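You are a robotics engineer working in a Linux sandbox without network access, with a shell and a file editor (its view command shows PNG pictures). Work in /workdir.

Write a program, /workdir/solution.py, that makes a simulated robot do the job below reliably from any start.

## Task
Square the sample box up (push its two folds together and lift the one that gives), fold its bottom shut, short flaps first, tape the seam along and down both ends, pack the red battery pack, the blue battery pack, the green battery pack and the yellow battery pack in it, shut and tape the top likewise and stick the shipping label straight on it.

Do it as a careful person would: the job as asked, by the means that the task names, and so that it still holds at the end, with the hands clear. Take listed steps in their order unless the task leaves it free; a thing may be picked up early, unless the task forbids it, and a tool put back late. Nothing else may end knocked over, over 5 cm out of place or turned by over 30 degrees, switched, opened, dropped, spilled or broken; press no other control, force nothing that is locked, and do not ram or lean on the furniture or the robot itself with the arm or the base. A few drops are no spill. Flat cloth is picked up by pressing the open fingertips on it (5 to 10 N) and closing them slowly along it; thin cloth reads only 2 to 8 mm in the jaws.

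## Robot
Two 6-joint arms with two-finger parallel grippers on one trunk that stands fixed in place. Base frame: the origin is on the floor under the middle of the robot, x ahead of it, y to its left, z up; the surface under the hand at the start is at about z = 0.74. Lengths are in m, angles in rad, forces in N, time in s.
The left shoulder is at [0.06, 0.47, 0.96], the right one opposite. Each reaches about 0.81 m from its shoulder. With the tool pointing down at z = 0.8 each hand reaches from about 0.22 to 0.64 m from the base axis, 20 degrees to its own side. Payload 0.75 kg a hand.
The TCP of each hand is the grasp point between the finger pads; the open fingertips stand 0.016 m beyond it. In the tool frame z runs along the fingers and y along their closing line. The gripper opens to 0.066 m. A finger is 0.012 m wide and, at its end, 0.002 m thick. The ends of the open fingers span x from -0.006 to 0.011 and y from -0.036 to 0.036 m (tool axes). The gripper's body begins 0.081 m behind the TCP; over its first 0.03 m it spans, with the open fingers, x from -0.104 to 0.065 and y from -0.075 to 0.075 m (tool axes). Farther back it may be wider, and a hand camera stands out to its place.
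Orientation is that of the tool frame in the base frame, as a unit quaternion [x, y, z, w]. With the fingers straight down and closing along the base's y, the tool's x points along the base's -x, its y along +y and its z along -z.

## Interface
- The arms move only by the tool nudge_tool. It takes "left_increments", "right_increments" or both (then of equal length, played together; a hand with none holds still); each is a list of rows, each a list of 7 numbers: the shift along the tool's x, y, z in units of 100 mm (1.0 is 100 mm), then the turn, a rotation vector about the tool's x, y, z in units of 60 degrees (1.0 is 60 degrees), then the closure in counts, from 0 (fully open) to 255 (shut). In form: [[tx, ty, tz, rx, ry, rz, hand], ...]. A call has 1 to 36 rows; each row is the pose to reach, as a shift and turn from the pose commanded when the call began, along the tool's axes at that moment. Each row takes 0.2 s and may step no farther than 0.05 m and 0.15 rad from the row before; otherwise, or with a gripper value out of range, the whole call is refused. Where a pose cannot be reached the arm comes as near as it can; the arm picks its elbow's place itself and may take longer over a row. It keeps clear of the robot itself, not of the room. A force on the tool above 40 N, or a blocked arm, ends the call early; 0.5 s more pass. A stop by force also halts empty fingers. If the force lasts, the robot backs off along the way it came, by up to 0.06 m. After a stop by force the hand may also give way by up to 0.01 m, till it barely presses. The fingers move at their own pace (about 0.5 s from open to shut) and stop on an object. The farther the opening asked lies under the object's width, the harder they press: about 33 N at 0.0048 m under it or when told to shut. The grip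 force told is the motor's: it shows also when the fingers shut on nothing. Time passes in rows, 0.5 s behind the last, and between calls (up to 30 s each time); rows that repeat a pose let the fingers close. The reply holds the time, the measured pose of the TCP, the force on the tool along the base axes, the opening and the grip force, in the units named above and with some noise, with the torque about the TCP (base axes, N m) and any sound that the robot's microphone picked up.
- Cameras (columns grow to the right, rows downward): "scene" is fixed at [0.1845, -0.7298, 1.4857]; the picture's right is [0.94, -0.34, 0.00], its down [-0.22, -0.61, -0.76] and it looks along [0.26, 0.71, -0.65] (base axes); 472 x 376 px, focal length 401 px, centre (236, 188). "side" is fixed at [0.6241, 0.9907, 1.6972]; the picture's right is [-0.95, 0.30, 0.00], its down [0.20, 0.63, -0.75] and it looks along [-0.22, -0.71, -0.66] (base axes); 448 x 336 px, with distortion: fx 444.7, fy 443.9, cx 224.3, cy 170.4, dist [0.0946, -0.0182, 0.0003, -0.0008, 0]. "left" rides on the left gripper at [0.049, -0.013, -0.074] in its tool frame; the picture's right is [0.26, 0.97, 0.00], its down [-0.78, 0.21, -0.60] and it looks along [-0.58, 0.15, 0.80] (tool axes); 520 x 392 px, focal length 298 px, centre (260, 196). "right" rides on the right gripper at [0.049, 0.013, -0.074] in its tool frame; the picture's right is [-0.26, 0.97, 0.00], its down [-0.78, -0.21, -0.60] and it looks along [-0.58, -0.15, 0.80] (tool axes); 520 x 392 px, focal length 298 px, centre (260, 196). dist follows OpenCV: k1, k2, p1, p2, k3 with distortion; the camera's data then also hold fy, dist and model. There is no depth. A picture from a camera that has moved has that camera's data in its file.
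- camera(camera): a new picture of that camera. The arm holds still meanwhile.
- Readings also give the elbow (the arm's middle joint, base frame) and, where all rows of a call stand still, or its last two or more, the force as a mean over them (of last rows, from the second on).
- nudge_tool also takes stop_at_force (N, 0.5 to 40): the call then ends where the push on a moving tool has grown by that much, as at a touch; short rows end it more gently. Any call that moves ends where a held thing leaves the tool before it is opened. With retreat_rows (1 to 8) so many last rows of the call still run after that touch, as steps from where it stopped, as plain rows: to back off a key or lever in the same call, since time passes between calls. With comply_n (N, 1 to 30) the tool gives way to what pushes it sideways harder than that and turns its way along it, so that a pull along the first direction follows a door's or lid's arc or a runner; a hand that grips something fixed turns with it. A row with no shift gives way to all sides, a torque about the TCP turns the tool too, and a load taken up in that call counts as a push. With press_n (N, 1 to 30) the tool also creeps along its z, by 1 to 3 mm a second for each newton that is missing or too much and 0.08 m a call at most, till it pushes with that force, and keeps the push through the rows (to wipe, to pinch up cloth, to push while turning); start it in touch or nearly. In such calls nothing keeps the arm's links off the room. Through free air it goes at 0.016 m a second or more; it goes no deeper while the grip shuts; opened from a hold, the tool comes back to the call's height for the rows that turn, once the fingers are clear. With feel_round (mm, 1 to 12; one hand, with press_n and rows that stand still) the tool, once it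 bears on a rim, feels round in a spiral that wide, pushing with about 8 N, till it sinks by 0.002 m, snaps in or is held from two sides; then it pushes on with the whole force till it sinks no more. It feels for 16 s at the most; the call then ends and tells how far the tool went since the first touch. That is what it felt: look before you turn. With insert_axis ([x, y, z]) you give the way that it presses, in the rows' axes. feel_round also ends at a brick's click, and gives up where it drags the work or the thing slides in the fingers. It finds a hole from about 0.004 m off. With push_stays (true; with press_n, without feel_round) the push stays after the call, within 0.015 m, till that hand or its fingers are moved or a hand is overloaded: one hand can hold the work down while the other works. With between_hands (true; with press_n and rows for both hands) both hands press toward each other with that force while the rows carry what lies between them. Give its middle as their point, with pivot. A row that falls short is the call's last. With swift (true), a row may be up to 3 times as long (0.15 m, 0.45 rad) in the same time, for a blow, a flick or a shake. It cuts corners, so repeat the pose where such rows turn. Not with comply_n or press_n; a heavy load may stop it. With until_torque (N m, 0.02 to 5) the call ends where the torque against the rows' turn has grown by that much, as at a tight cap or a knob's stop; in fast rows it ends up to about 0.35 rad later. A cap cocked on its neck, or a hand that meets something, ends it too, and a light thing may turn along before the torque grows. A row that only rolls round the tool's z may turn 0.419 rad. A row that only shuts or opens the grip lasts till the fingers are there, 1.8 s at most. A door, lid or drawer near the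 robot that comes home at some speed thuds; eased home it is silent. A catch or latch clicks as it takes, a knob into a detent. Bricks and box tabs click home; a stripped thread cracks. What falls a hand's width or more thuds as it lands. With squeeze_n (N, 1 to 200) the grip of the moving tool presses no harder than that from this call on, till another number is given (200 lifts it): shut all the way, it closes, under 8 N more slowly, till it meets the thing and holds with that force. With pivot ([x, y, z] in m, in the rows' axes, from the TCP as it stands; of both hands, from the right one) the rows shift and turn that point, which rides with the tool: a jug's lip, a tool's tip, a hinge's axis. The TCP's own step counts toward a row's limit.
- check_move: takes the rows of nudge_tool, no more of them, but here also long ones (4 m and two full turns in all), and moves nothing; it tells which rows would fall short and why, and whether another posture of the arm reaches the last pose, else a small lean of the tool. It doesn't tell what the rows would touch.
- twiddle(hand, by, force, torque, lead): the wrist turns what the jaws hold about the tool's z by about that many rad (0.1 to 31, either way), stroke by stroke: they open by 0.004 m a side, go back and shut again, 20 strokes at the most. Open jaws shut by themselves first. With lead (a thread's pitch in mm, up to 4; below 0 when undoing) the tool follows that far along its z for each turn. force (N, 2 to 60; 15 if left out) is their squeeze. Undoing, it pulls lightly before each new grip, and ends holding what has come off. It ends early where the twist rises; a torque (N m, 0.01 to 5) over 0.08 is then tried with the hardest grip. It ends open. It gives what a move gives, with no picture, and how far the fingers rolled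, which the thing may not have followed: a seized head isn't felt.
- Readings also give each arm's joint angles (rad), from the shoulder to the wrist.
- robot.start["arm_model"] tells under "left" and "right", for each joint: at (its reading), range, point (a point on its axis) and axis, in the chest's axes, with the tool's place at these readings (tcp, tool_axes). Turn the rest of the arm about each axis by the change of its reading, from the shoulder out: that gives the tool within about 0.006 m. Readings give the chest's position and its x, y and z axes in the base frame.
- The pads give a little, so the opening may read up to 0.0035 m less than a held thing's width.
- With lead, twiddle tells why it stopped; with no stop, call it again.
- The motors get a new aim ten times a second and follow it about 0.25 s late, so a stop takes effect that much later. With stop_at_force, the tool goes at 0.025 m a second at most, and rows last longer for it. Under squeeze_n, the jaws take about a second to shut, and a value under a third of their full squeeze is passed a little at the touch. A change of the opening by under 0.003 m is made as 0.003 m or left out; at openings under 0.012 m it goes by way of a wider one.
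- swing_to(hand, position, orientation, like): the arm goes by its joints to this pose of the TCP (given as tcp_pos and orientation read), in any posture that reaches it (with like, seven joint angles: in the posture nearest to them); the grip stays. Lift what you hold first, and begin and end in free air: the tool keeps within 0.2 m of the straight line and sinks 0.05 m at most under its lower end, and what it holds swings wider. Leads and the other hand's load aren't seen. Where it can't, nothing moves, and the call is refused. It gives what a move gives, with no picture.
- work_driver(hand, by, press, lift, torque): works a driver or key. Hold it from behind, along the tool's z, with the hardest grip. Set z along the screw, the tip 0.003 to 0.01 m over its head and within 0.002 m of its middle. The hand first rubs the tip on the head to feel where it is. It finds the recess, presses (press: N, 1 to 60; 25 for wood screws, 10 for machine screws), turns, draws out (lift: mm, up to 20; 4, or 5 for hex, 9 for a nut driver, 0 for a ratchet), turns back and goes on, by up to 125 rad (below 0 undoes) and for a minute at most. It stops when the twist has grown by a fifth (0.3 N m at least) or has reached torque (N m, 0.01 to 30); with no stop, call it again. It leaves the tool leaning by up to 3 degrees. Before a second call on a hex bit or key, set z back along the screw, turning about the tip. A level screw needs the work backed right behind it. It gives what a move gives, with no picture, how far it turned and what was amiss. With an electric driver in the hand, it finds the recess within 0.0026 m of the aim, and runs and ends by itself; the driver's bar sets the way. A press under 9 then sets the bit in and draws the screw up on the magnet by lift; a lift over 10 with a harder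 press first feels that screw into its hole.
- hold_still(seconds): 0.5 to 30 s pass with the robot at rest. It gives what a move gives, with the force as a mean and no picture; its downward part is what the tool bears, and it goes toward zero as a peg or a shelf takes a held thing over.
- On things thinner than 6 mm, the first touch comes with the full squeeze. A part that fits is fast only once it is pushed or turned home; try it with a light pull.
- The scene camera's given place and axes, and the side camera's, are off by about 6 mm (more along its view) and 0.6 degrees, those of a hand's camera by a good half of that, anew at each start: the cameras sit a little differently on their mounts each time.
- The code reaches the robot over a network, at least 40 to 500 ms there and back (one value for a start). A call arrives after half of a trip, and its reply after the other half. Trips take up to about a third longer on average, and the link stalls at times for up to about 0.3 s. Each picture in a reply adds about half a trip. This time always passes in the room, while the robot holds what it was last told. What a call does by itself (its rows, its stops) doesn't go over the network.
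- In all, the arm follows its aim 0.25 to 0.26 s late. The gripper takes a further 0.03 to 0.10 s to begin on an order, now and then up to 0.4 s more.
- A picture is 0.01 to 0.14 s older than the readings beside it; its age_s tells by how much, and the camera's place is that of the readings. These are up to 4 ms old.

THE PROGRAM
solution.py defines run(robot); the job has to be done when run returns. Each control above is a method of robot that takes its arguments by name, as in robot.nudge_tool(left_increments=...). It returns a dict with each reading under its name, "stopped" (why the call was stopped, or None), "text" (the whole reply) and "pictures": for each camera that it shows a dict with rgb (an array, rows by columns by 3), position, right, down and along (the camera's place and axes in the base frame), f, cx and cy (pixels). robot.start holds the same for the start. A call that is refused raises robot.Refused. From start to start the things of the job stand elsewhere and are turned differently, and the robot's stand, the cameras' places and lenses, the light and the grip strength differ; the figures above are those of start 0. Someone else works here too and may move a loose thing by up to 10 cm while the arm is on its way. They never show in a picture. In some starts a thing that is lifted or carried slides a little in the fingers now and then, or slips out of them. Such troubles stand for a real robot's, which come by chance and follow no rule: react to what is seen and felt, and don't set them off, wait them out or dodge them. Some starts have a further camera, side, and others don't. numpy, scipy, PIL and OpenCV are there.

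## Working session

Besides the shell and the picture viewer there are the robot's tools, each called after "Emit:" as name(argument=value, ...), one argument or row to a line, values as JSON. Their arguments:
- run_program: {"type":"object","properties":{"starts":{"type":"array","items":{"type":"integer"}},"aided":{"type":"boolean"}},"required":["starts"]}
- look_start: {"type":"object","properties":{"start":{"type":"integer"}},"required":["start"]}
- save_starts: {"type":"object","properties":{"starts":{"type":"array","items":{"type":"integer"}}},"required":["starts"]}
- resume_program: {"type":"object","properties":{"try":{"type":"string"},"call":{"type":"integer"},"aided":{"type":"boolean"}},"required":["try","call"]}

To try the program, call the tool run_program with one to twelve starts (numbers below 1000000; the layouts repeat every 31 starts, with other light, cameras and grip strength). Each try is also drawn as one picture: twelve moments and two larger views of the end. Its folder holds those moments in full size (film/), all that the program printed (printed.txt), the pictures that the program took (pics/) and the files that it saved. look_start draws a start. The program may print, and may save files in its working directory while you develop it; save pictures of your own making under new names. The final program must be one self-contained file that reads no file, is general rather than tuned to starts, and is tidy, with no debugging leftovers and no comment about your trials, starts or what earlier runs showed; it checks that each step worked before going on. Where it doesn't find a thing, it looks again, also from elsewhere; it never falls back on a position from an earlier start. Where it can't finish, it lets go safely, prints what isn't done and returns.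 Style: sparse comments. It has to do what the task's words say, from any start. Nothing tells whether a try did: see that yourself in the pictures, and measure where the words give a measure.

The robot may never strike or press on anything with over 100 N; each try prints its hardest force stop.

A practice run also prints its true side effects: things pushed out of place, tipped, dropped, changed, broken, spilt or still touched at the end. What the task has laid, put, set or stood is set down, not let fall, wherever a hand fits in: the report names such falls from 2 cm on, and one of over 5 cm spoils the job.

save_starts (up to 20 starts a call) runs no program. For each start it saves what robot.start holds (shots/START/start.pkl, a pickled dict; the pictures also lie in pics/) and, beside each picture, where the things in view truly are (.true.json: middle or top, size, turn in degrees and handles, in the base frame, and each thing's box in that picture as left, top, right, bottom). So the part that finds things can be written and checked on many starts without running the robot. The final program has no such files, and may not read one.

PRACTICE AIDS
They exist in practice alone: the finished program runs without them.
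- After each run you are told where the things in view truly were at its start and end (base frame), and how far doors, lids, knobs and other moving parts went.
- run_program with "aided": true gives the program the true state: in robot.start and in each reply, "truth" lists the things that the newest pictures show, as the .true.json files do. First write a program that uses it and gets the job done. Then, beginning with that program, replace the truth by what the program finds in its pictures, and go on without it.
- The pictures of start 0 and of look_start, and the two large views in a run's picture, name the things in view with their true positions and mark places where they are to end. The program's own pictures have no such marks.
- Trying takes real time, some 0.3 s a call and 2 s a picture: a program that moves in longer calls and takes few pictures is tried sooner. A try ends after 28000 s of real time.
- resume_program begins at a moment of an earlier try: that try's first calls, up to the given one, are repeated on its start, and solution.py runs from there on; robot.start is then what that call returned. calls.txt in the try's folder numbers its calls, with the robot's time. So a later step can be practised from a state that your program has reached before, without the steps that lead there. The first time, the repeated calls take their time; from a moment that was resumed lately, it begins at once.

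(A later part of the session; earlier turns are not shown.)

```bash
cd /workdir; sed -n 761,1064p p/e_job.py; cat p/dev.py; cat mk.sh
```

```text
        rig.settle(*HANDS, near=0.002)
        rig.follow({h: [inside(h, 0)] + [press(h, angle) for angle in np.linspace(0, -85, 9)] for h in HANDS},
                   step=0.008, rest=1)
        rig.follow({h: [press(h, -60)[0], press(h, -38)[0], up(press(h, -25)[0], 0.07)] for h in HANDS}, step=0.012)
        self.find_box()
        if self.flaps()[:2].max() > -25:
            raise Trouble('the long flaps are not spread')

    # ------------------------------------------------------------ tape

    def find_gun(self):
        """Its home goes along with it if someone else has moved it."""
        before = self.at('gun')
        self.bench.find('gun', hands=['right'])
        if not self.gun_handled:
            self.gun_home = (before if self.gun_home is None else self.gun_home) + self.at('gun') - before
        self.gun_handled = False

    def gun_off(self, x):
        return gap(flat(*x), flat(*self.at('gun')))

    @staticmethod
    def gun_way(x, H):
        """Tool poses that lift the gun from x and roll it upright, low over the table."""
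        G, aside = flat(*x), Y * np.clip(-0.42 - x[1], 0, 0.15)
        return [shift(G @ about(HeldGun.PINCH, turn(X, share * np.pi / 2)), Z * z + aside * share) @ inv(H)
                for z, share in ((0, 0), (0.02, 0), (0.035, 0.15), (0.05, 0.3), (0.08, 0.65), (0.11, 1))]

    def handy(self, x, limit):
        """The nearest place, turned from x by up to the limit, from which the wrist can roll the gun upright."""
        arm = self.rig.arm['right']
        for angle in rad(np.arange(0, limit + 1, 3)):
            turned = plan(flat(*x) @ about(HeldGun.PINCH, turn(Z, angle)))
            way = self.gun_way(turned, HeldGun.GRIPPED)
            for q in arm.postures(way[0]):
                Q = arm.track(q, way)
                if Q is not None and q[3] > 0 and q[4] > 0.2 and arm.margin(Q) > 0.15:
                    return turned, q
        return None, None

    def slide_gun(self, goal):
        if goal is None:
            raise Trouble('the tape gun is out of reach')
        G, here = self.bench.place('gun'), self.at('gun')
        holds = [(G @ tip(HeldGun.PINCH + [-0.015, 0, 0.005], lean(X, tilt), k * Y), abs(tilt) / 20)
                 for tilt, k in product((0, 12, 25), (1, -1))]
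        self.gun_handled = True
        self.slide('gun', holds, here + [*(goal - here)[:2], wrap(goal[2] - here[2])], 50)
        self.bench.note('gun', self.bench.model['gun'], np.r_[goal, 0])

    def take_gun(self):
        rig, h = self.rig, 'right'
        for _ in range(4):
            self.find_gun()
            x, q = self.handy(self.at('gun'), 9)
            if q is None or self.gun_off(self.gun_home)[0] > 0.05:
                self.slide_gun(self.handy(self.gun_home, 60)[0])
                continue
            way = self.gun_way(x, HeldGun.GRIPPED)
            over, near = (shift(way[0], Z * z - 0.03 * way[0][:3, 2]) for z in (0.085, 0.04))
            if self.approach('gun', (h, [over, near]), rig.arm[h].nearest(rig.arm[h].postures(over), q)):
                break
        else:
            raise Trouble('the tape gun is not where it was seen')
        rig.jaws(h, 50)
        rig.follow({h: way[0]}, step=0.008)
        rig.settle(h)
        self.gun_handled, self.holding[h] = True, self.return_gun
        self.bench.note('gun', self.bench.model['gun'], np.r_[x, 0])
        rig.jaws(h, SHUT)
        self.hold_gun(HeldGun.GRIPPED)
        rig.blocks['gun'] = []
        rig.follow({h: way[1:]}, step=0.01)
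        self.gun_rest = rig.goal[h]

    def hold_gun(self, H):
        arm = self.rig.arm['right']
        if not 0.016 < self.rig.width['right'] < 0.028:
            raise Trouble('the tape gun is not in the fingers')
        self.gun = H
        arm.carry(np.c_[apply(H, Gun.BALLS[:, :3]), Gun.BALLS[:, 3]], 4.0, apply(H, [0.02, 0, 0.025]))
        arm.point = apply(H, Gun.ROLLER)

    def measure_gun(self):
        view = self.rig.shoot('right')[0]
        view.place = self.rig.arm['right'].eye
        model = HeldGun(self.gun)
        x, share = snap([view], model, np.zeros(6), model.spread, (25, 15, 8, 5, 3))
        self.hold_gun(model.place(x))

    def return_gun(self):
        rig, h = self.rig, 'right'
        arm, way = rig.arm[h], self.gun_way(self.at('gun'), self.gun)
        if rig.width[h] > 0.012:
            if gap(rig.aim(h), way[-1])[0] > 0.2:
                rig.go(h, arm.nearest(arm.postures(way[-1]), self.gun_rest), step=0.025)
            rig.follow({h: way[-2:0:-1]}, step=0.01)
            rig.settle(h)
            rig.follow({h: way[0]}, step=0.004, rest=1)
        else:
            self.bench.note('gun', self.bench.model['gun'], np.r_[apply(rig.now(h), self.gun[:3, 3])[:2], self.at('gun')[2], 0])
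        self.holding.pop(h, None)
        arm.carry()
        arm.point = TIP
        rig.jaws(h, 50)
        rig.follow({h: shift(rig.aim(h), 0.085 * Z - 0.03 * rig.aim(h)[:3, 2])})
        self.bench.note('gun', self.bench.model['gun'], self.bench.at['gun'])

    def stow_gun(self):
        for _ in range(4):
            self.find_gun()
            if (self.gun_off(self.gun_home) < [0.03, rad(20)]).all():
                return
            self.slide_gun(self.gun_home)
        raise Trouble('the tape gun is not back in its place')

    def sealed(self):
        return self.flaps()[:2].min() > 62 and all(self.taped(h, -k * self.rim()[1]) for h, k in SIDE.items())

    def tape(self):
        if not self.sealed():
            if (gap(flat(*self.at('box')), flat(*self.berth)) > [0.022, 0.09]).any() and self.flaps()[:2].max() < 62:
                self.slide_box(self.berth)
            self.lay_strip()
            self.find_box()
            if not self.sealed():
                raise Trouble('the tape does not hold the seam and both ends')
        self.bench.at['box'][5:] = np.pi / 2

    def lay_strip(self):
        """Up the far end, along the seam while the left hand holds the flaps, and down the near end."""
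        rig, h, radius, force = self.rig, 'right', 0.012, 6
        top, a, b = self.rim()
        top, W = top + Z * Carton.BOARD / 2, HALF_LENGTH + radius

        def roll(d, z, pitch, along=0.0, down=0.0):
            R = turn(b, rad(pitch)) @ np.column_stack([a, Z, -b])
            return pose(top + a * d + Z * z - R @ Gun.ROLLER, R) @ inv(self.gun), a * along - Z * down

        def run(*stations, step=0.004, rest=0, pressing=None):
            rig.follow({h: [roll(*station) for station in stations]}, step=step, swing=0.06, rest=rest)
            if pressing is None:
                rig.settle(h, tries=2, near=0.0015)
            else:
                rig.steer(h, pressing)

        def astride(z):
            return tip(top - a * 0.015 + Z * z, lean(a, 40), b, [-0.003, 0, 0.016])

        def beside(k, y, z):
            return tip(top + b * y + Z * z, lean(-b, 40), k * a)

        rig.park('left')
        self.take_gun()
        start = shift(roll(0.13, 0.06, 60)[0], -b * 0.15)
        postures = [q for q in rig.arm[h].postures(start) if q[4] > 0]
        if not postures:
            raise Trouble('the seam is out of reach')
        rig.go(h, postures[0], step=0.025)
        self.measure_gun()
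        for checked in (False, True):
            rig.enter('left', [[astride(0.07), astride(0)]], OPEN, skip=['box'])
            if checked or self.confirm_box(['left']):
                break
        rig.settle('left', near=0.002)
        self.expect(long=90)
        rig.follow({'left': [astride(0.045), (astride(0.015), -6 * Z)]}, step=0.008)
        rig.steer('left', Z)
        rig.follow({'left': [(astride(0), -10 * Z), (astride(0), -15 * Z)]}, step=0.006)
        run((0.14, 0.055, 68), (W + 0.01, 0.025, 74), step=0.02)
        run((W + 0.008, -0.01, 78), (W + 0.007, -0.036, 82), step=0.008)
        run((W, -0.036, 82), (W, -0.036, 82, -force), rest=2, pressing=a)
        for z, pitch in ((-0.022, 81), (-0.008, 78)):
            run((W, z, pitch, -force, -1), step=0.003, pressing=a)
        run((W, -0.006, 78), (W, radius + 0.002, 75))
        run((W - 0.017, radius + 0.003, 75))
        run((W - 0.017, radius, 75), (W - 0.017, radius, 75, 0, force), rest=1, pressing=Z)
        for d in (0.085, 0.055):
            run((d, radius, 75, -1, force), step=0.005, pressing=Z)
        rig.follow({'left': [astride(0.005), shift(astride(0.04), -a * 0.02)]}, step=0.01)
        k, q, _ = rig.choose('left', [[beside(k, 0.09, 0.04), beside(k, 0.056, 0)] for k in (1, -1)], skip=['box', h])
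        k = (1, -1)[k]
        rig.sweep('left', q, grip=OPEN)
        rig.follow({'left': beside(k, 0.056, 0.02)})
        rig.settle('left', tries=1, near=0.002)
        rig.follow({'left': [beside(k, 0.056, 0.002), (beside(k, 0.056, 0.002), -12 * Z)]}, step=0.006)
        for d, pitch in ((0.02, 70), (-0.02, 63), (-0.055, 55), (-0.085, 45), (-0.108, 35)):
            run((d, radius, pitch, -1, force), step=0.006, pressing=Z)
        run((-0.11, radius, 35), (-W - 0.003, radius, 35), (-W - 0.003, -0.008, 35))
        run((-W, -0.008, 35), (-W, -0.008, 35, force), rest=1, pressing=a)
        for z in (-0.026, -0.045):
            run((-W, z, 35, force, 1), pressing=a)
        rig.follow({h: [roll(-W, -0.045, 35), roll(-W - 0.008, -0.041, 35), roll(-W - 0.012, 0.085, 35)]}, step=0.01)
        rig.follow({'left': [beside(k, 0.056, 0.01), beside(k, 0.17, 0.1)]})
        self.return_gun()

    def taped(self, h, end):
        """Whether the strip, deeper in colour than the card, lies down this end and, clear of glare, on the seam beyond."""
        top, _, b = self.rim()
        corner = top + end * HALF_LENGTH + Z * Carton.BOARD / 2
        view = self.rig.look(h, corner, lean(-end, 38), 0.24)
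        tone = np.log(cv2.GaussianBlur(view.rgb, (0, 0), 1) + np.float32(6))

        def depth(line, *offsets):
            points = np.vstack([line + b * y for y in offsets])
            values = sample(tone[..., 0] - tone[..., 2], view.project(points))[view.shows(points)]
            return np.median(values) if len(values) > 4 else np.nan

        lines = [corner - np.outer(np.linspace(*span, 9), way)
                 for way, span in ((end, (0.1, 0.16)), (end, (0.16, 0.21)), (Z, (0.014, 0.028)))]
        return not any(depth(line, y, y * 1.6) < depth(line, -0.06, -0.045, 0.045, 0.06) + 0.15
                       for line in lines for y in (-0.007, 0.007))

    # ------------------------------------------------------------ label

    def label_paths(self):
        """Ways to draw the label off its feeder, more steeply if the box is near, and to lay it on the box."""
        L, options = self.bench.place('label'), []
        middle = flat(*self.at('box'), self.rim()[0][2] + Carton.BOARD / 2) @ pose(0.02 * X)
        for h, k, pitch, yaw in product(HANDS, (1, -1), (65, 55, 45, 35), (0, 12, 24)):
            way = turn(Z, rad(-SIDE[h] * yaw)) @ X
            top = middle @ pose(np.clip(0.015 * SIDE[h] - middle[1, 3], -0.03, 0.03) * Y)

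            def held(d, z, pitch):
                return tip([d, 0, z], lean(way, pitch), k * Z)

            A = L @ held(-0.048, 0, pitch)
            draw = [up(shift(A, -0.045 * A[:3, 2]), 0.04), shift(A, -0.025 * A[:3, 2]), A]
            draw += [L @ held(-0.048 - d, z + t * (65 - pitch) / 1000, pitch + t * (63 - pitch))
                     for d, z, t in ((0.015, 0.01, 0.15), (0.04, 0.03, 0.5), (0.08, 0.05, 0.85), (0.12, 0.11, 1))]
            lay = [top @ held(d, z, 63)
                   for d, z in ((-0.031, 0.1), (-0.031, 0.065), (-0.039, 0.045), (-0.045, 0.02), (-0.048, 0.007))]
            away = [top @ held(*station) for station in ((-0.059, 0.008, 60), (-0.066, 0.018, 54), (-0.066, 0.07, 50))]
            options.append((h, draw + lay + away, (65 - pitch) / 15 + yaw / 12, top))
        return options

    def stick_label(self):
        rig, bench = self.rig, self.bench
        for _ in range(3):
            bench.find('label', hands=[self.nearer(bench.place('label')[:3, 3])])
            option, q = self.easiest(self.label_paths(), ['label'])
            if not option:
                raise Trouble('the label is out of reach')
            if self.approach('label', option, q):
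                break
        else:
            raise Trouble('the label is not where it was seen')
        h, path, _, goal = option
        other, draw, lay, away = OTHER[h], path[:8], path[8:12], path[12:]
        rig.jaws(h, 155)
        rig.follow({h: draw[2]}, step=0.008)
        rig.settle(h)
        rig.jaws(h, SHUT)
        rig.follow({h: draw[3:]}, step=0.008)
        rig.settle(h)
        rig.follow({h: lay}, step=0.005)
        rig.settle(h, tries=1)

        def dab(k, slant, d, y, z):
            return goal @ tip([d, y, z], lean(SIDE[h] * Y, slant), k * X)

        ways = list(product((1, -1), (15, 30, 45)))
        places = (-0.025, 0), (-0.046, 0), (-0.046, 0.025), (-0.046, -0.025), (0.045, -0.025), (0.045, 0.025)
        way = ways[rig.enter(other, [[dab(*way, 0.035, 0, 0.06)] + [dab(*way, *p, 0) for p in places] for way in ways],
                             SHUT, [slant / 30 for _, slant in ways], ['box', h])]

        def press(d, y):
            rig.follow({other: [dab(*way, d, y, 0.012), dab(*way, d, y, 0), (dab(*way, d, y, 0), -7 * Z)]}, step=0.008, rest=1)

        def lift(d, y):
            rig.follow({other: [dab(*way, d, y, 0), dab(*way, d, y, 0.012)]})

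        press(0.04, 0)
        lift(0.04, 0)
        press(0.004, 0)
        rig.jaws(h, 215)
        rig.follow({h: away}, step=0.005)
        lift(0.004, 0)
        rig.park(h)
        for d, y in places:
            press(d, y)
            lift(d, y)
        rig.follow({other: dab(*way, 0.035, 0, 0.07)})
        rig.park(other)
        rig.blocks['feeder'] = rig.blocks['label']
        bench.find('label', (Label(goal[2, 3] - TABLE), np.r_[plan(goal), 0]), hands=[h])
        if abs(wrap(self.at('label')[2] - plan(goal)[2], np.pi)) > rad(10):
            print('the label is not straight')

    def steps(self):
        def closing(end):
            return [('fold the short %s flaps' % end, self.fold_short_flaps),
                    *[('turn the box for taping', self.slide_box, TAPE_STATION)] * (end == 'bottom'),
                    ('fold the long %s flaps' % end, self.fold_long_flaps), ('tape the ' + end, self.tape),
                    ('put the tape gun back', self.stow_gun)]

        return [('find the things', self.bench.survey), ('clear the place for the box', self.tidy, self.in_the_way),
                ('bring the box to its place', self.bring_box), ('fetch the far packs', self.tidy, self.far_off),
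                ('square the box up', self.square), ('stand the box bottom up', self.stand_up), *closing('bottom'),
                ('tip the box on its end', self.lay_on_end), ('set the box upright', self.set_upright),
                ('place the box for packing', lambda: self.slide_box(self.station())),
                ('spread the top flaps', self.spread_long_flaps),
                *[('pack the %s battery pack' % name, self.pack, name) for name in PACKS], *closing('top'),
                ('stick the label on', self.stick_label)]


# ================= dev harness
import glob, pickle, time, traceback, copy, io, sys
np.set_printoptions(suppress=True, linewidth=200, precision=4)
LOG = []; FINDS = []; CFG = dict(resume=None, stop=99, fix=True, snaps=True, strict=True)
import builtins
OUT=[]
def print(*a):
    s=' '.join(map(str,a)); OUT.append(s)
class Spy:
    def __init__(self, robot):
        self.r = robot; self.start = robot.start; self.Refused = robot.Refused; self.n = 0; self.truth = []; self.rig=None; self.gauge=np.eye(4)
    def __getattr__(self, name):
        if name.startswith('__'): raise AttributeError(name)
        def call(**k):
            r = getattr(self.r, name)(**k); self.n += 1
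            if name=='camera' and r.get('truth'): self.truth += [dict(t,n=self.n) for t in r['truth']]
            g=self.rig; f=sys._getframe(1); where=[]
            while f and f.f_code.co_name not in ('main','attempt'): where.append('%s:%d'%(f.f_code.co_name,f.f_lineno)); f=f.f_back
            LOG.append(dict(n=self.n, call=name, args=k, where=where[::-1], reply={a:b for a,b in r.items() if a not in('text','pictures')}, **({} if g is None else dict(goal={h:g.goal[h].copy() for h in HANDS}, push=dict(g.push)))))
            if name!='camera':
                extra=[l for l in r['text'].split('\n') if 'out of reach' in l or not l.startswith(('time','left','right','chest','stops so far','heard: rip'))]
                if extra: print('   [%d]'%self.n, where[::-1][:2], ' | '.join(extra)[:200])
            return r
        return call
def true_state(T, name, model, x, gauge):
    """parameters from the truth, in the calibrated frame"""
    x=np.array(x,float); P=lambda p: apply(gauge,p); dy=plan(gauge)[2]
    if name!='box':
        tn={'gun':'red tape gun','label':'shipping label'}.get(name,'battery pack'); c=[t for t in T if t['name']==tn]
        if not c: return None
        n=max(t['n'] for t in c) if tn!='battery pack' else 0
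        t=min([t for t in c if t['n']>=n],key=lambda t:np.linalg.norm(P(t['centre'])-model.place(x)[:3,3])); x[:2]=P(t['centre'])[:2]
        yaw=rad(t['yaw']+(90 if name=='label' else 0))+dy; x[2]+=wrap(yaw-x[2],2*np.pi if name=='gun' else np.pi)
        x[3]=t['centre'][2]-TABLE-(0.029 if name=='gun' else model.height-model.half[2]); return x
    D={t['name'][11:]:t for t in T if t['name'].startswith('sample box')}
    def pts(x,flip):
        Bk=model.blocks(x); out={}
        for k,n in enumerate(np.array(['back','front','right','left'])[flip[0]]):
            W,half=Bk[3*k]; out['' if n=='front' else n+' wall']=('centre',W[:3,3],None)
            for j,(e,en) in enumerate(zip((1,-1),flip[1])): out['%s %s flap'%(n,en)]=('pivot',apply(W,[0,0,e*half[2]]),5+k if j==0 else None)
        return out
    best=None
    for flip in product(([0,1,2,3],[1,0,3,2],[1,0,2,3],[0,1,3,2]),(['bottom','top'],['top','bottom'])):
        ks=[k for k in pts(x,flip) if k in D]
        if len(ks)<3: return None
        def res(p):
            o=pts(np.r_[p,x[5:]],flip); return np.r_[np.concatenate([o[k][1]-P(D[k][o[k][0]]) for k in ks]),(p-x[:5])*[0,0,1e-3,0,1e-3]]
        r=least_squares(res,x[:5],max_nfev=8)
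        if abs(r.x[2]-x[2])<0.8 and (best is None or r.cost<best[0].cost): best=r,flip,ks
    if best is None: return None
    r,flip,ks=best; x[:5]=r.x; o=pts(x,flip)
    for k in range(5,9): x[k]=np.nan
    for k in ks:
        if o[k][2]: x[o[k][2]]=rad(D[k]['now'])
    if np.abs(r.fun).max()>0.004: print('      truth fits badly %.3f'%np.abs(r.fun).max())
    return x
def packv(views): return [(cv2.imencode('.png',v.rgb)[1],v.f,v.middle,v.place,np.packbits(v.free>0.5)) for v in views]
def fmt(x): return ' '.join('%.1f'%v for v in np.r_[x[:2]*1000,np.degrees(x[2]),x[3]*1000,np.degrees(x[4:])])
_find=Bench.find
def find(self,name,*guesses,hands=HANDS):
    spy=self.rig.robot; n0=spy.n; gs=guesses or [(self.model[name],self.at[name])]; seen=[]
    def watch(*a):
        v=Bench.watch(self,*a); seen.append(v); return v
    self.watch=watch; k=None
    try: k=_find(self,name,*guesses,hands=hands)
    finally:
        del self.watch
        T=[t for t in spy.truth if t['n']>n0]; model,x=(self.model[name],self.at[name]) if k is not None else gs[0]
        tx=true_state(T,name,model,x,spy.gauge) if T else None
        FINDS.append(dict(n=spy.n,name=name,guesses=gs,views=[packv(v) for v in seen],k=k,x=x,true=tx,T=T))
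        sc=snap(seen[-1],model,x,model.spread,(2,))[1] if seen else 0
        print('  [%d] %s k=%s looks=%d share %.2f at %s'%(spy.n,name,k,len(seen),sc,fmt(x)), '' if tx is None else '| err '+fmt(x-tx))
    if CFG['fix'] and tx is not None:
        tx=np.where(np.isnan(tx),x,tx); e=np.abs(x-tx)
        if name=='box' and tx[5]>1.4: e[7:]=0
        if e[:2].max()>0.005 or e[2]>0.04 or (e[4:]>0.15).any(): print('      FIXED'); self.note(name,model,tx)
    return k
Bench.find=find
_unmoved=Bench.unmoved
def unmoved(self,name,h):
    rig=self.rig; shoot=rig.shoot; got=[]
    rig.shoot=lambda h: got.append(shoot(h)) or got[-1]
    try: ok=_unmoved(self,name,h)
    finally: del rig.shoot
    m,b=self.model[name],self.at[name]; x,sh=snap([got[0][0]],m,b,m.spread*0.3,(12,8,5,3,3))
    FINDS.append(dict(n=rig.robot.n,name=name,guesses=[(m,b)],views=[packv([got[0][0]])],k='near',x=x,true=None))
    print('  [%d] near %s %s share %.2f moved %s'%(rig.robot.n,name,ok,sh,fmt((x-b)[:4])))
    return ok
Bench.unmoved=unmoved
_measure=Job.measure_gun
def measure_gun(self):
    rig=self.rig; shoot=rig.shoot; got=[]; H=self.gun; n0=rig.robot.n
    rig.shoot=lambda h: got.append(shoot(h)) or got[-1]
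    try: _measure(self)
    finally: del rig.shoot
    D=inv(H)@self.gun; s='  [%d] in hand: roller %s turn %s'%(rig.robot.n,((apply(D,Gun.ROLLER)-Gun.ROLLER)*1000).round(1),np.degrees(rotvec(D[:3,:3])).round(1))
    if rig.robot.truth:
        rig.robot.camera(camera='side' if 'side' in CFG['cams'] else 'scene')
        for t in [t for t in rig.robot.truth if t['n']>n0 and t['name']=='red tape gun'][-1:]:
            G=inv(rig.now('right')@self.gun)@rig.robot.gauge; s+=' true: centre %s handle %s'%(((apply(G,t['centre'])-[0,0,0.029])*1000).round(),((apply(G,t['handles'][0])-[-0.094,-0.0175,0.029])*1000).round())
    FINDS.append(dict(n=rig.robot.n,name='held',H=H,H2=self.gun,views=[packv([got[0][0]])],k='held')); print(s)
Job.measure_gun=measure_gun
_scan=Bench.scan
def scan(self):
    shots=_scan(self); self.rig.robot.shots=shots; return shots
Bench.scan=scan
_look=Rig.look
def look(self,h,*a,**k):
    v=_look(self,h,*a,**k); who=sys._getframe(1).f_code.co_name
    if who in('taped','in_box'): FINDS.append(dict(n=self.robot.n,name=who,views=[packv([v])],k=who,at=copy.deepcopy(sys._getframe(1).f_locals['self'].bench.at)))
    return v
Rig.look=look
def after_survey(job,spy):
    b=job.bench; P=[];Q=[]
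    for name in PACKS+('gun','label'):
        tx=true_state(spy.truth,name,b.model[name],b.at[name],np.eye(4))
        if tx is not None and np.linalg.norm((tx-b.at[name])[:2])<0.02: P.append(tx[:2]); Q.append(b.at[name][:2])
    if P:
        P=np.c_[P,np.full(len(P),TABLE)]; Q=np.c_[Q,np.full(len(Q),TABLE)]
        r=least_squares(lambda p:(apply(flat(*p,0),P)-Q).ravel(),np.zeros(3),loss='soft_l1',f_scale=0.001); spy.gauge=flat(*r.x,0); print('  gauge',((apply(spy.gauge,[.4,0,0])-[.4,0,0])*1000).round(1),'%.2f'%np.degrees(r.x[2]))
    V=[v for *_,v in spy.shots]
    for name in b.at:
        m=b.model[name]; tx=true_state(spy.truth,name,m,b.at[name],spy.gauge) if spy.truth else None
        print('  %s share %.2f at %s'%(name,snap(V,m,b.at[name],m.spread,(2,))[1],fmt(b.at[name][:4])),'' if tx is None else '| err '+fmt((b.at[name]-tx)[:4]))
    pickle.dump(([(h,q) for h,q,_ in spy.shots],packv(V),job.rig.lens,spy.truth,spy.gauge),open('survey.pkl','wb'))
def checkpoint(job,spy,k):
    job.rig.robot=None; last=job.rig.last; job.rig.last={a:b for a,b in last.items() if a!='pictures'}
    class P(pickle.Pickler):
        def persistent_id(self,o): return o.__name__ if isinstance(o,type) and globals().get(o.__name__) is o and o.__module__==Job.__module__ else None
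    P(open('ck%02d.pkl'%k,'wb')).dump((job,spy.n,spy.gauge,CFG['cams'])); job.rig.robot=spy
    return P
class U(pickle.Unpickler):
    def persistent_load(self,name): return globals()[name]
class PP(pickle.Pickler):
    def persistent_id(self,o): return o.__name__ if isinstance(o,type) and globals().get(o.__name__) is o and o.__module__==Job.__module__ else None
def main(robot):
    spy=Spy(robot); first=0
    if robot.start['time']>1:
        cks=[(f,U(open(f,'rb')).load()) for r in CFG['resume'] for f in glob.glob('/workdir/runs/%s*/ck*.pkl'%r)]
        f,ck=min(cks,key=lambda c:1e-4*abs(c[1][0].rig.last['time']-robot.start['time'])+sum(np.abs(np.array(c[1][0].rig.last[h+'_tcp_pos'])-robot.start[h+'_tcp_pos']).sum()*10+np.abs(np.array(c[1][0].rig.last[h+'_joint angles'])-robot.start[h+'_joint angles']).sum() for h in HANDS)); first=int(f[-6:-4])
        job,spy.n,spy.gauge,CFG['cams']=ck; job.rig.robot=spy; print('resumed',f,job.rig.last['time'],robot.start['time'])
        exec(CFG.get('do',''),globals(),locals())
    else: job=Job(spy); CFG['cams']=list(robot.start['pictures'])
    spy.rig=job.rig
    for k,(text,action,*args) in list(enumerate(job.steps()))[first:CFG['stop']]:
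        print('== %d %s [%d] t=%.0f'%(k,text,spy.n,job.rig.last['time'])); checkpoint(job,spy,k)
        try: action(*args) if CFG['strict'] else job.attempt(action,*args)
        finally:
            if CFG['snaps'] and k:
                c='side' if 'side' in CFG['cams'] else 'scene'; cv2.imwrite('s%02d.png'%k,spy.camera(camera=c)['pictures'][c]['rgb'][...,::-1])
        if k==0: after_survey(job,spy)
    checkpoint(job,spy,k+1)
    for h in HANDS: job.rig.park(h)
    print('DONE t=%.0f'%job.rig.last['time'])
def run(robot):
    try: main(robot)
    except BaseException as e: print('FAILED',repr(e),[(f.name,f.lineno) for f in traceback.extract_tb(e.__traceback__)[2:]])
    finally:
        PP(open('log.pkl','wb')).dump((LOG,FINDS)); open('out.txt','w').write('\n'.join(OUT)+'\n')
        builtins.print([s for s in OUT if s.startswith('==')][-1:],*[s[:200] for s in OUT if s.startswith(('trouble','FAILED','DONE'))][-4:],sep='\n')
#!/bin/sh
# usage: mk.sh "python statement that sets CFG"
cd /workdir/p; cat [a-h]_*.py dev.py > ../solution.py; echo "$1" >> ../solution.py; python3 -m py_compile ../solution.py
```

```bash
cd /workdir; cat off.py ed.py lglib.py t33.py; cat dry.py dryall.sh; nproc; free -m
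```

```text
import pickle,sys,glob,time,os
for f in sorted(glob.glob('/workdir/p/[a-h]_*.py')): exec(compile(open(f).read(),f,'exec'))
np.set_printoptions(suppress=True,linewidth=200,precision=4)
def load(run): return pickle.load(open('/workdir/runs/%s/log.pkl'%run,'rb'))
def campose(p):
    u,_,vt=np.linalg.svd(np.column_stack([p['right'],p['down'],p['along']])); return pose(p['position'],u@vt)
def tcp(r,h): return pose(r[h+'_tcp_pos'],Rot.from_quat(r[h+'_orientation']).as_matrix())
def draw(view,pts,scale=1,col=(0,255,0),im=None):
    im=cv2.resize(view.rgb[...,::-1],None,fx=scale,fy=scale,interpolation=cv2.INTER_CUBIC) if im is None else im
    for u in (view.project(pts)+0.5)*scale-0.5:
        if np.abs(u).max()<5000: cv2.circle(im,tuple((u*16).astype(int)),10,col,-1,cv2.LINE_AA,4)
    return im
def grid(ims,cols,name='v/a.png'):
    h=max(i.shape[0] for i in ims); w=max(i.shape[1] for i in ims); ims=[np.pad(i,((0,h-i.shape[0]),(0,w-i.shape[1]),(0,0))) for i in ims]
    ims+=[ims[0]*0]*(-len(ims)%cols); cv2.imwrite('/workdir/'+name,np.vstack([np.hstack(ims[i:i+cols]) for i in range(0,len(ims),cols)]))
def survey(run):
    st,L=load(run); arms={h:Arm(h) for h in HANDS}
    for h in HANDS: arms[h].eye=inv(tcp(st,h))@campose(st['pictures'][h])
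    shots=[(e['args']['camera'],e['q'][e['args']['camera']],View(e['reply']['pictures'][e['args']['camera']],None)) for e in L if e['call']=='camera' and e['args']['camera'] in HANDS][:22]
    Q=[arms[h].nearest(arms[h].ik(campose(e['reply']['pictures'][h])@inv(arms[h].eye)),e['q'][h]) for e in L if e['call']=='camera' for h in [e['args']['camera']] if h in HANDS][:22]
    if os.environ.get('V'): print([np.abs(np.degrees(a-s[1])).max().round(2) for a,s in zip(Q,shots)],[e['reply']['pictures'][e['args']['camera']]['age_s'] for e in L if e['call']=='camera'][:8],L[4]['reply']['pictures'] if 0 else '')
    shots=[(h,q,v) for (h,_,v),q in zip(shots,Q)]
    T={}
    for e in L:
        if e['call']=='camera':
            for t in e['reply'].get('truth') or []: T[(t['name'],*np.round(t.get('centre',t.get('top')),2)[:2])]=t
    return arms,shots,list(T.values())
def sub(f,a,b):
    f='/workdir/p/'+f; s=open(f).read(); assert s.count(a)==1,(f,s.count(a),a); open(f,'w').write(s.replace(a,b))
def cut(f,a,b,new):
    f='/workdir/p/'+f; s=open(f).read(); i=s.index(a); j=s.index(b,i+1) if b else len(s); open(f,'w').write(s[:i]+new+s[j:])
exec(open('off.py').read())
class U(pickle.Unpickler):
    def persistent_load(self,name): return globals()[name]
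def ld(run,f='log.pkl'): return U(open('/workdir/runs/%s/%s'%(run,f),'rb')).load()
def job_at(run,k): return ld(run,'ck%02d.pkl'%k)[0]
def unpack(p):
    png,f,mid,place,free=p; rgb=cv2.imdecode(png,1); v=View(dict(rgb=rgb,f=f,cx=mid[0]+.5,cy=mid[1]+.5),place); v.free=np.unpackbits(free)[:rgb.shape[0]*rgb.shape[1]].reshape(rgb.shape[:2]).astype(np.float32); return v
def show(run,a,b,hands=HANDS,pt=TIP):
    L,F=ld(run); rig=job_at(run,int(sorted(glob.glob('runs/%s/ck*'%run))[-1][-6:-4])).rig
    for e in L:
        if a<=e['n']<=b and e['call']!='camera':
            rig.take(e['reply']); s='%d %s'%(e['n'],','.join(w for w in e['where'][:2]))
            for h in hands:
                if h+'_increments' in e['args']:
                    A=rig.arm[h].tool(e['goal'][h]); N=rig.now(h); p=apply(N,pt)
                    s+=' | %s at %s miss %s rot %s push %s F %s w %.1f'%(h[0],(p*1000).round().astype(int),((p-apply(A,pt))*1000).round().astype(int),np.degrees(rotvec(N[:3,:3]@A[:3,:3].T)).round().astype(int),e['push'][h].round().astype(int),rig.force(h).round().astype(int),rig.width[h]*1000)
            if '|' in s: print(s.replace('  ',' ').replace('  ',' ').replace('[ ','['),e['reply']['stopped'] or '',' '.join('%s %.0f'%(t['name'][11:],t['now']) for t in e['reply'].get('truth') or [] if t['name'] in WATCH))
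WATCH=['sample box right wall']
def overlay(f,xs,scale=1.5,model=None):
    ims=[]
    for p in f['views'][-1][:4]:
        v=unpack(p); im=None; m=model or f['guesses'][f['k'] if isinstance(f['k'],int) else 0][0]
        for x,c in zip(xs,((0,255,0),(255,0,255),(0,255,255))):
            P,_=m.lines(x); im=draw(v,P[m.visible(x,P,v)],scale,c,im)
        ims.append(im)
    return ims
def getf(run,n): return [f for f in ld(run)[1] if f['n']==n][-1]
def tru(f): return np.where(np.isnan(f['true']),f['x'],f['true'])
exec(open('lglib.py').read())
ims=[]
for run in sys.argv[1:]:
    L,F=ld(run); fs=[f for f in F if f['name']=='taped']
    for f in fs[int(os.environ.get('A',0)):int(os.environ.get('B',2))]:
        v=unpack(f['views'][0][0]); x=f['at']['box']; B=Carton('upright',90 if v.place[2,3]<1.05 else 0).place(x); top=B[:3,3]+Z*Carton.RIM; a,b=B[:3,0],B[:3,1]
        end=a*np.sign((v.place[:3,3]-top)@a); corner=top+end*HALF_LENGTH+Z*Carton.BOARD/2
        tone=np.log(cv2.GaussianBlur(v.rgb,(0,0),1)+np.float32(6))
        def depth(line,*offsets):
            points=np.vstack([line+b*y for y in offsets]); values=sample(tone[...,0]-tone[...,2],v.project(points))[v.shows(points)]
            return np.median(values) if len(values)>4 else np.nan
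        lines=[corner-np.outer(np.linspace(*span,9),way) for way,span in ((end,(0.1,0.16)),(end,(0.16,0.21)),(Z,(0.014,0.028)))]
        print(run,f['n'],end.round(),[np.round([depth(l,-0.007,-0.0112),depth(l,0.007,0.0112),depth(l,-0.06,-0.045,0.045,0.06)],2).tolist() for l in lines])
        im=draw(v,np.vstack([l+b*y for l in lines for y in (-0.06,-0.045,-0.0112,-0.007,0.007,0.0112,0.045,0.06)]),1); cv2.putText(im,'%s %d'%(run[4:],f['n']),(5,15),0,0.5,(255,255,255)); ims.append(im)
grid(ims,3)
exec(open('off.py').read()); exec(open('lay.py').read().split("if __name__")[0])
import traceback,faulthandler
class Bot:
    Refused=KeyError
    def __init__(s): s.start=pickle.load(open('shots/0/start.pkl','rb'))
def play(self,tracks,grips=None,pushes=None,**o):
    f=sys._getframe(1); where=[]
    while f and f.f_code.co_name not in ('<module>','attempt','dry'): where.append('%s:%d'%(f.f_code.co_name,f.f_lineno)); f=f.f_back
    for h,tr in tracks.items():
        tr=np.array(tr); j=np.abs(np.diff(np.vstack([self.goal[h],tr]),axis=0)).max()
        self.goal[h]=self.q[h]=self.sent[h]=tr[-1]; self.grip[h]=(grips or {}).get(h,self.grip[h])
        self.width[h]=max(0.066*(1-self.grip[h]/255),0.0504 if any(w.startswith("carry") for w in where) else 0.022 if h=="right" and any(w.startswith("lay_strip") for w in where) else 0)
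        if pushes: self.push[h]=pushes[h][-1]
        if j>0.45: NOTE.append((where[::-1][:2],h,'jump %.2f'%j))
        if self.arm[h].margin(tr)<0.03: NOTE.append((where[::-1][:2],h,'margin %.2f'%self.arm[h].margin(tr)))
    for h,tr in tracks.items():
        c,r=self.arm[h].balls(np.array(tr),self.width[h],False)
        for name,bl in self.blocks.items():
            d=min([(outside(b,c)-r).min() for b in bl],default=1)
            if d<-0.002 and name!='box' and not(name=='gun' and 'gun' in ' '.join(where)): NOTE.append((where[::-1][:2],h,'%s %.3f'%(name,d)))
        c,r=self.arm[h].balls(np.array(tr),self.width[h]); o,s=self.arm[OTHER[h]].balls(np.array(tracks.get(OTHER[h],[self.goal[OTHER[h]]])),self.width[OTHER[h]])
        d=(np.linalg.norm(c[:,:,None]-o[:,None],axis=-1)-r[:,None]-s).min()
        if d<0.003: NOTE.append((where[::-1][:2],h,'other arm %.3f'%d))
    self.rows+=len(tr)+3
Rig.wait=lambda *a:None; Rig.play=play; Rig.shoot=lambda s,h:(None,s.goal[h]); Rig.rows=0
def find(self,name,*g,hands=HANDS):
    m,x=(g or [(self.model[name],self.at[name])])[0]; self.note(name,m,x); self.watch(m,np.array(x,float),hands,0); return 0
Bench.find=find; Bench.unmoved=lambda *a:True; Job.taped=lambda s,h,e:(s.rig.look(h,s.rim()[0]+e*HALF_LENGTH,lean(-e,38),0.24),1); Job.in_box=lambda s,n:np.linalg.norm((s.at(n)-s.at("box"))[:2])<0.03 and (s.packed.append(n) or s.rig.blocks.update({n:[]}) or True); Job.measure_gun=lambda s:None; Job.sealed=lambda s:s.flaps()[0]>62 and [s.taped(h,-k*s.rim()[1]) for h,k in SIDE.items()]
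def survey(self):
    T=layout(S); g=lambda n:[t for t in T if t['name']==n]
    fs=sorted(glob.glob('runs/*_start*/survey.pkl')); fs=[f for f in fs if int(f.split('start')[1].split('/')[0])%31==S and os.path.exists(f.replace('survey','ck01'))]
    if fs:
        b=U(open(fs[-1].replace('survey','ck01'),'rb')).load()[0].bench; self.bare=b.bare
        for n in b.at: self.note(n,b.model[n],b.at[n])
    else:
        t=(g('sample box') or [dict(centre=[0.42,-0.25],yaw=-90)])[0]; a=rad(t['yaw']); c=np.array(t['centre'][:2])+0.075*np.array([np.cos(a),np.sin(a)])
        self.note('box',FlatCarton(),np.r_[c,a,FlatCarton.REST]); self.note('gun',Gun(),[0.44,min(-0.45,c[1]-0.29),rad(S%7*6-18),0])
        t=g('shipping label')[0]; self.note('label',Label(),[*t['centre'][:2],rad(t['yaw']+90),0]); ly=t['centre'][1]
        for n,t in zip(np.random.default_rng(S).permutation(PACKS),g('battery pack')): self.note(str(n),Pack(str(n)),[*t['centre'][:2],rad(t['yaw']),0])
        cb=(g('clipboard') or [dict(centre=[0.5,ly+0.27])])[0]['centre']; G=ground_map(TABLE,0.005)
        bare=(G[...,0]>cb[0]-0.28)&(G[...,1]<cb[1]+0.1)&(outside((flat(cb[0],cb[1],0),(0.115,0.08,1)),G)>0)&(G[...,0]<0.66)
        self.bare=cv2.distanceTransform(bare.astype(np.uint8),cv2.DIST_L2,5)*0.005
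    self.rig.floor=0.79
    for h in HANDS: self.rig.park(h)
class U(pickle.Unpickler):
    def persistent_load(self,name): return globals()[name]
Bench.survey=survey
for S in map(int,sys.argv[1:]):
    faulthandler.dump_traceback_later(150,exit=True); job=Job(Bot()); t0=time.time(); print('#### layout',S)
    for k,(text,action,*args) in enumerate(job.steps()):
        NOTE=[]; t1=time.time()
        try: action(*args); err=None
        except Exception as e: err=traceback.format_exc(limit=-3) if not isinstance(e,Trouble) else str(e)+' '+str([(f.name,f.lineno) for f in traceback.extract_tb(e.__traceback__)[1:4]])
        N={}
        for w,h,s in NOTE: N.setdefault((w[0],h,s.split()[0]),s)
        if N or err or time.time()-t1>25: print(k,text,'%.0fs'%(time.time()-t1),[(a[0],a[1][0],b) for a,b in N.items()],err or '')
        if k==3: print('  packs',[(n[0],*job.at(n)[:2].round(2).tolist(),round(np.degrees(job.at(n)[2])),int(job.bench.model[n].height/0.02)) for n in PACKS])
        if err: break
    print('  %.0f s cpu, %.0f s robot, box'%(time.time()-t0,job.rig.rows*0.2),job.at('box').round(3))
if os.environ.get('X'): exec(os.environ['X'])
(timeout 560 python3 -u dry.py ${1:-0 1 2 3 4 5 6 7 8 9 10 11 12 13 14 15} > v/d1.txt 2>&1 & timeout 560 python3 -u dry.py ${2:-16 17 18 19 20 21 22 23 24 25 26 27 28 29 30} > v/d2.txt 2>&1; wait); cat v/d1.txt v/d2.txt | grep -v "packs \[\|s cpu" | cut -c1-200 | tr '\n' '~' | sed 's/~#### layout/ #/g' | tr '~' '\n' | head -60
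2
               total        used        free      shared  buff/cache   available
Mem:            3984         361        3174          13         678        3623
Swap:              0           0           0
```

```bash
cd /workdir; cat lg.py fv.py t36.py t39.py; ls runs | tail -30; ls runs/052_start11 | head -50
```

```text
exec(open('lglib.py').read())
show(sys.argv[1],int(sys.argv[2]),int(sys.argv[3]),sys.argv[4:] or HANDS)
exec(open('lglib.py').read())
if __name__=='__main__' and sys.argv[0]=='fv.py':
    ims=[]
    for run,n in zip(sys.argv[1::2],sys.argv[2::2]):
        f=getf(run,int(n)); ims+=overlay(f,[f['x']]+([tru(f)] if f['true'] is not None else []),float(os.environ.get('S',1.3)))
    grid(ims,2)
exec(open('lglib.py').read())
run,a,b=sys.argv[1],int(sys.argv[2]),int(sys.argv[3]); L,F=ld(run)
for e in L:
    if a<=e['n']<=b and e['reply'].get('truth') is not None:
        T={t['name']:t for t in e['reply']['truth']}
        print(e['n'],e['where'][1:2],'%.1f'%e['reply'].get('time',0),[(n[11:],t['centre'],t.get('yaw')) for n,t in T.items() if n in('sample box','sample box back wall','sample box left wall','sample box right wall')])
exec(open('lglib.py').read())
run,a,b=sys.argv[2],int(sys.argv[3]),int(sys.argv[4]); L,F=ld(run)
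for e in L:
    if a<=e['n']<=b: print(e['n'],e['where'][1:2],[(t['name'][-10:],t['centre'],t.get('yaw')) for t in e['reply'].get('truth') or [] if t['name'] in sys.argv[1].split(',')])
046_start8
047_start0
048_start4
049_start0
050_start0
050_start2
050_start4
050_start8
051_start0
051_start1
051_start10
051_start11
051_start12
051_start3
051_start5
051_start6
051_start7
051_start9
052_start0
052_start11
052_start13
052_start14
052_start15
052_start16
052_start17
052_start21
052_start22
052_start23
052_start26
052_start5
calls.txt
ck00.pkl
ck01.pkl
ck02.pkl
ck03.pkl
ck04.pkl
ck05.pkl
ck06.pkl
ck07.pkl
ck08.pkl
ck09.pkl
ck10.pkl
ck11.pkl
ck12.pkl
ck13.pkl
ck14.pkl
ck15.pkl
ck16.pkl
ck17.pkl
ck18.pkl
ck19.pkl
ck20.pkl
ck21.pkl
film
film.png
log.pkl
out.txt
pics
printed.txt
s01.png
s02.png
s03.png
s04.png
s05.png
s06.png
s07.png
s08.png
s09.png
s10.png
s11.png
s12.png
s13.png
s14.png
s15.png
s16.png
s17.png
s18.png
s19.png
s20.png
s21.png
```

```bash
cd /workdir; cat t35.py; grep -n "trouble\|leaves\|left the\|thud\|gun\|in hand" runs/052_start15/out.txt | cut -c1-220 | head -50
```

```text
exec(open('lglib.py').read())
for run in sys.argv[1:]:
    L,F=ld(run); rig=job_at(run,1).rig
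    for i,e in enumerate(L):
        if e['reply'].get('stopped') and 'left the tool' in e['reply']['stopped']:
            for d in L[i-3:i+2]:
                if d['call']=='camera': continue
                rig.take(d['reply']); g=[t for t in d['reply'].get('truth') or [] if 'gun' in t['name']]
                print(run[4:],d['n'],d['where'][1:4],'t %.1f'%d['reply']['time'],len(d['args'].get('right_increments',[])),rig.now('right')[:3,3].round(3),'w %.1f'%(rig.width['right']*1e3),d['reply']['right_grasp_force'],[(t['centre'],t['yaw']) for t in g],(d['reply']['stopped'] or '')[:18])
            print()
4:  gun share 0.65 at 490.2 -534.1 14.0 -0.3 | err -0.0 -0.5 0.0 -0.3
47:  [361] gun k=0 looks=1 share 0.84 at 489.9 -534.2 14.5 -0.3 | err -0.3 -0.6 0.6 -0.3
48:  [370] near gun True share 0.64 moved -1.4 0.0 -0.4 0.1
49:  [381] in hand: roller [ -2.5   1.1 -10.6] turn [0.1 3.3 0.5] true: centre [ 0.  1. -2.] handle [ 0.  1. -0.]
53:trouble: the tape does not hold the seam and both ends
55:  [462] gun k=0 looks=1 share 0.83 at 494.7 -532.3 15.2 0.0 | err -1.5 0.3 0.3 0.0
56:  [471] near gun True share 0.67 moved -0.8 -0.8 0.5 0.1
57:   [478] ['tape:1887', 'lay_strip:1917'] stopped in row 13 (right hand): the held thing left the tool; the commanded pose is now the measured one
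58:trouble: stopped in row 13 (right hand): the held thing left the tool; the commanded pose is now the measured one
60:  [495] gun k=0 looks=1 share 0.87 at 472.9 -437.7 -8.4 0.1 | err -1.3 -0.1 0.6 0.1
61:  [510] gun k=0 looks=1 share 0.90 at 490.4 -536.0 14.6 0.1 | err -0.8 -0.4 -0.4 0.1
62:  [518] near gun True share 0.62 moved -1.2 -0.2 0.5 0.0
63:  [529] in hand: roller [-1.6  0.6 -9. ] turn [0.1 2.8 0.4] true: centre [ 0.  1. -3.] handle [ 1.  2. -1.]
67:trouble: the tape does not hold the seam and both ends
69:  [605] gun k=0 looks=1 share 0.79 at 499.1 -537.2 12.4 0.7 | err -1.1 -0.6 -0.5 0.7
70:  [614] near gun True share 0.70 moved -0.7 -0.8 0.3 -0.0
71:   [622] ['tape:1887', 'lay_strip:1922'] stopped in row 9 (right hand): the held thing left the tool; the commanded pose is now the measured one
72:trouble: stopped in row 9 (right hand): the held thing left the tool; the commanded pose is now the measured one
```

```bash
cd /workdir; grep -l "left the\|slipped\|lost" runs/0[345]*/out.txt | head -30; grep -h "trouble" runs/0[45]*/out.txt | sed 's/[0-9.]\+/N/g' | sort | uniq -c | sort -rn | head -20
```

```text
runs/045_start12/out.txt
runs/051_start0/out.txt
runs/051_start11/out.txt
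runs/051_start12/out.txt
runs/052_start0/out.txt
runs/052_start15/out.txt
runs/052_start5/out.txt
     29 trouble: the tape does not hold the seam and both ends
      8 trouble: there is no room to turn the box over
      8 trouble: stopped in row N (right hand): the held thing left the tool; the commanded pose is now the measured one
      6 trouble: the right hand cannot reach [ N -N  N]
      5 trouble: the box did not turn over
      5 trouble: stopped in row N (left hand): the force on the tool passed its limit at N N (the readings are from after the stop); the commanded pose is now the measured one
      4 trouble: there is no room for the green pack
      4 trouble: the right hand cannot reach [N N N]
      4 trouble: the gun is not to be seen
      1 trouble: the right hand cannot reach [N N   N]
      1 trouble: the gun is out of reach
      1 trouble: the green pack is not in the fingers
      1 trouble: the box is not to be seen
      1 trouble: the box does not come to its place
      1 trouble: stopped in row N (right hand): the arm was blocked; the commanded pose is now the measured one
      1 trouble: a pose was out of reach
```

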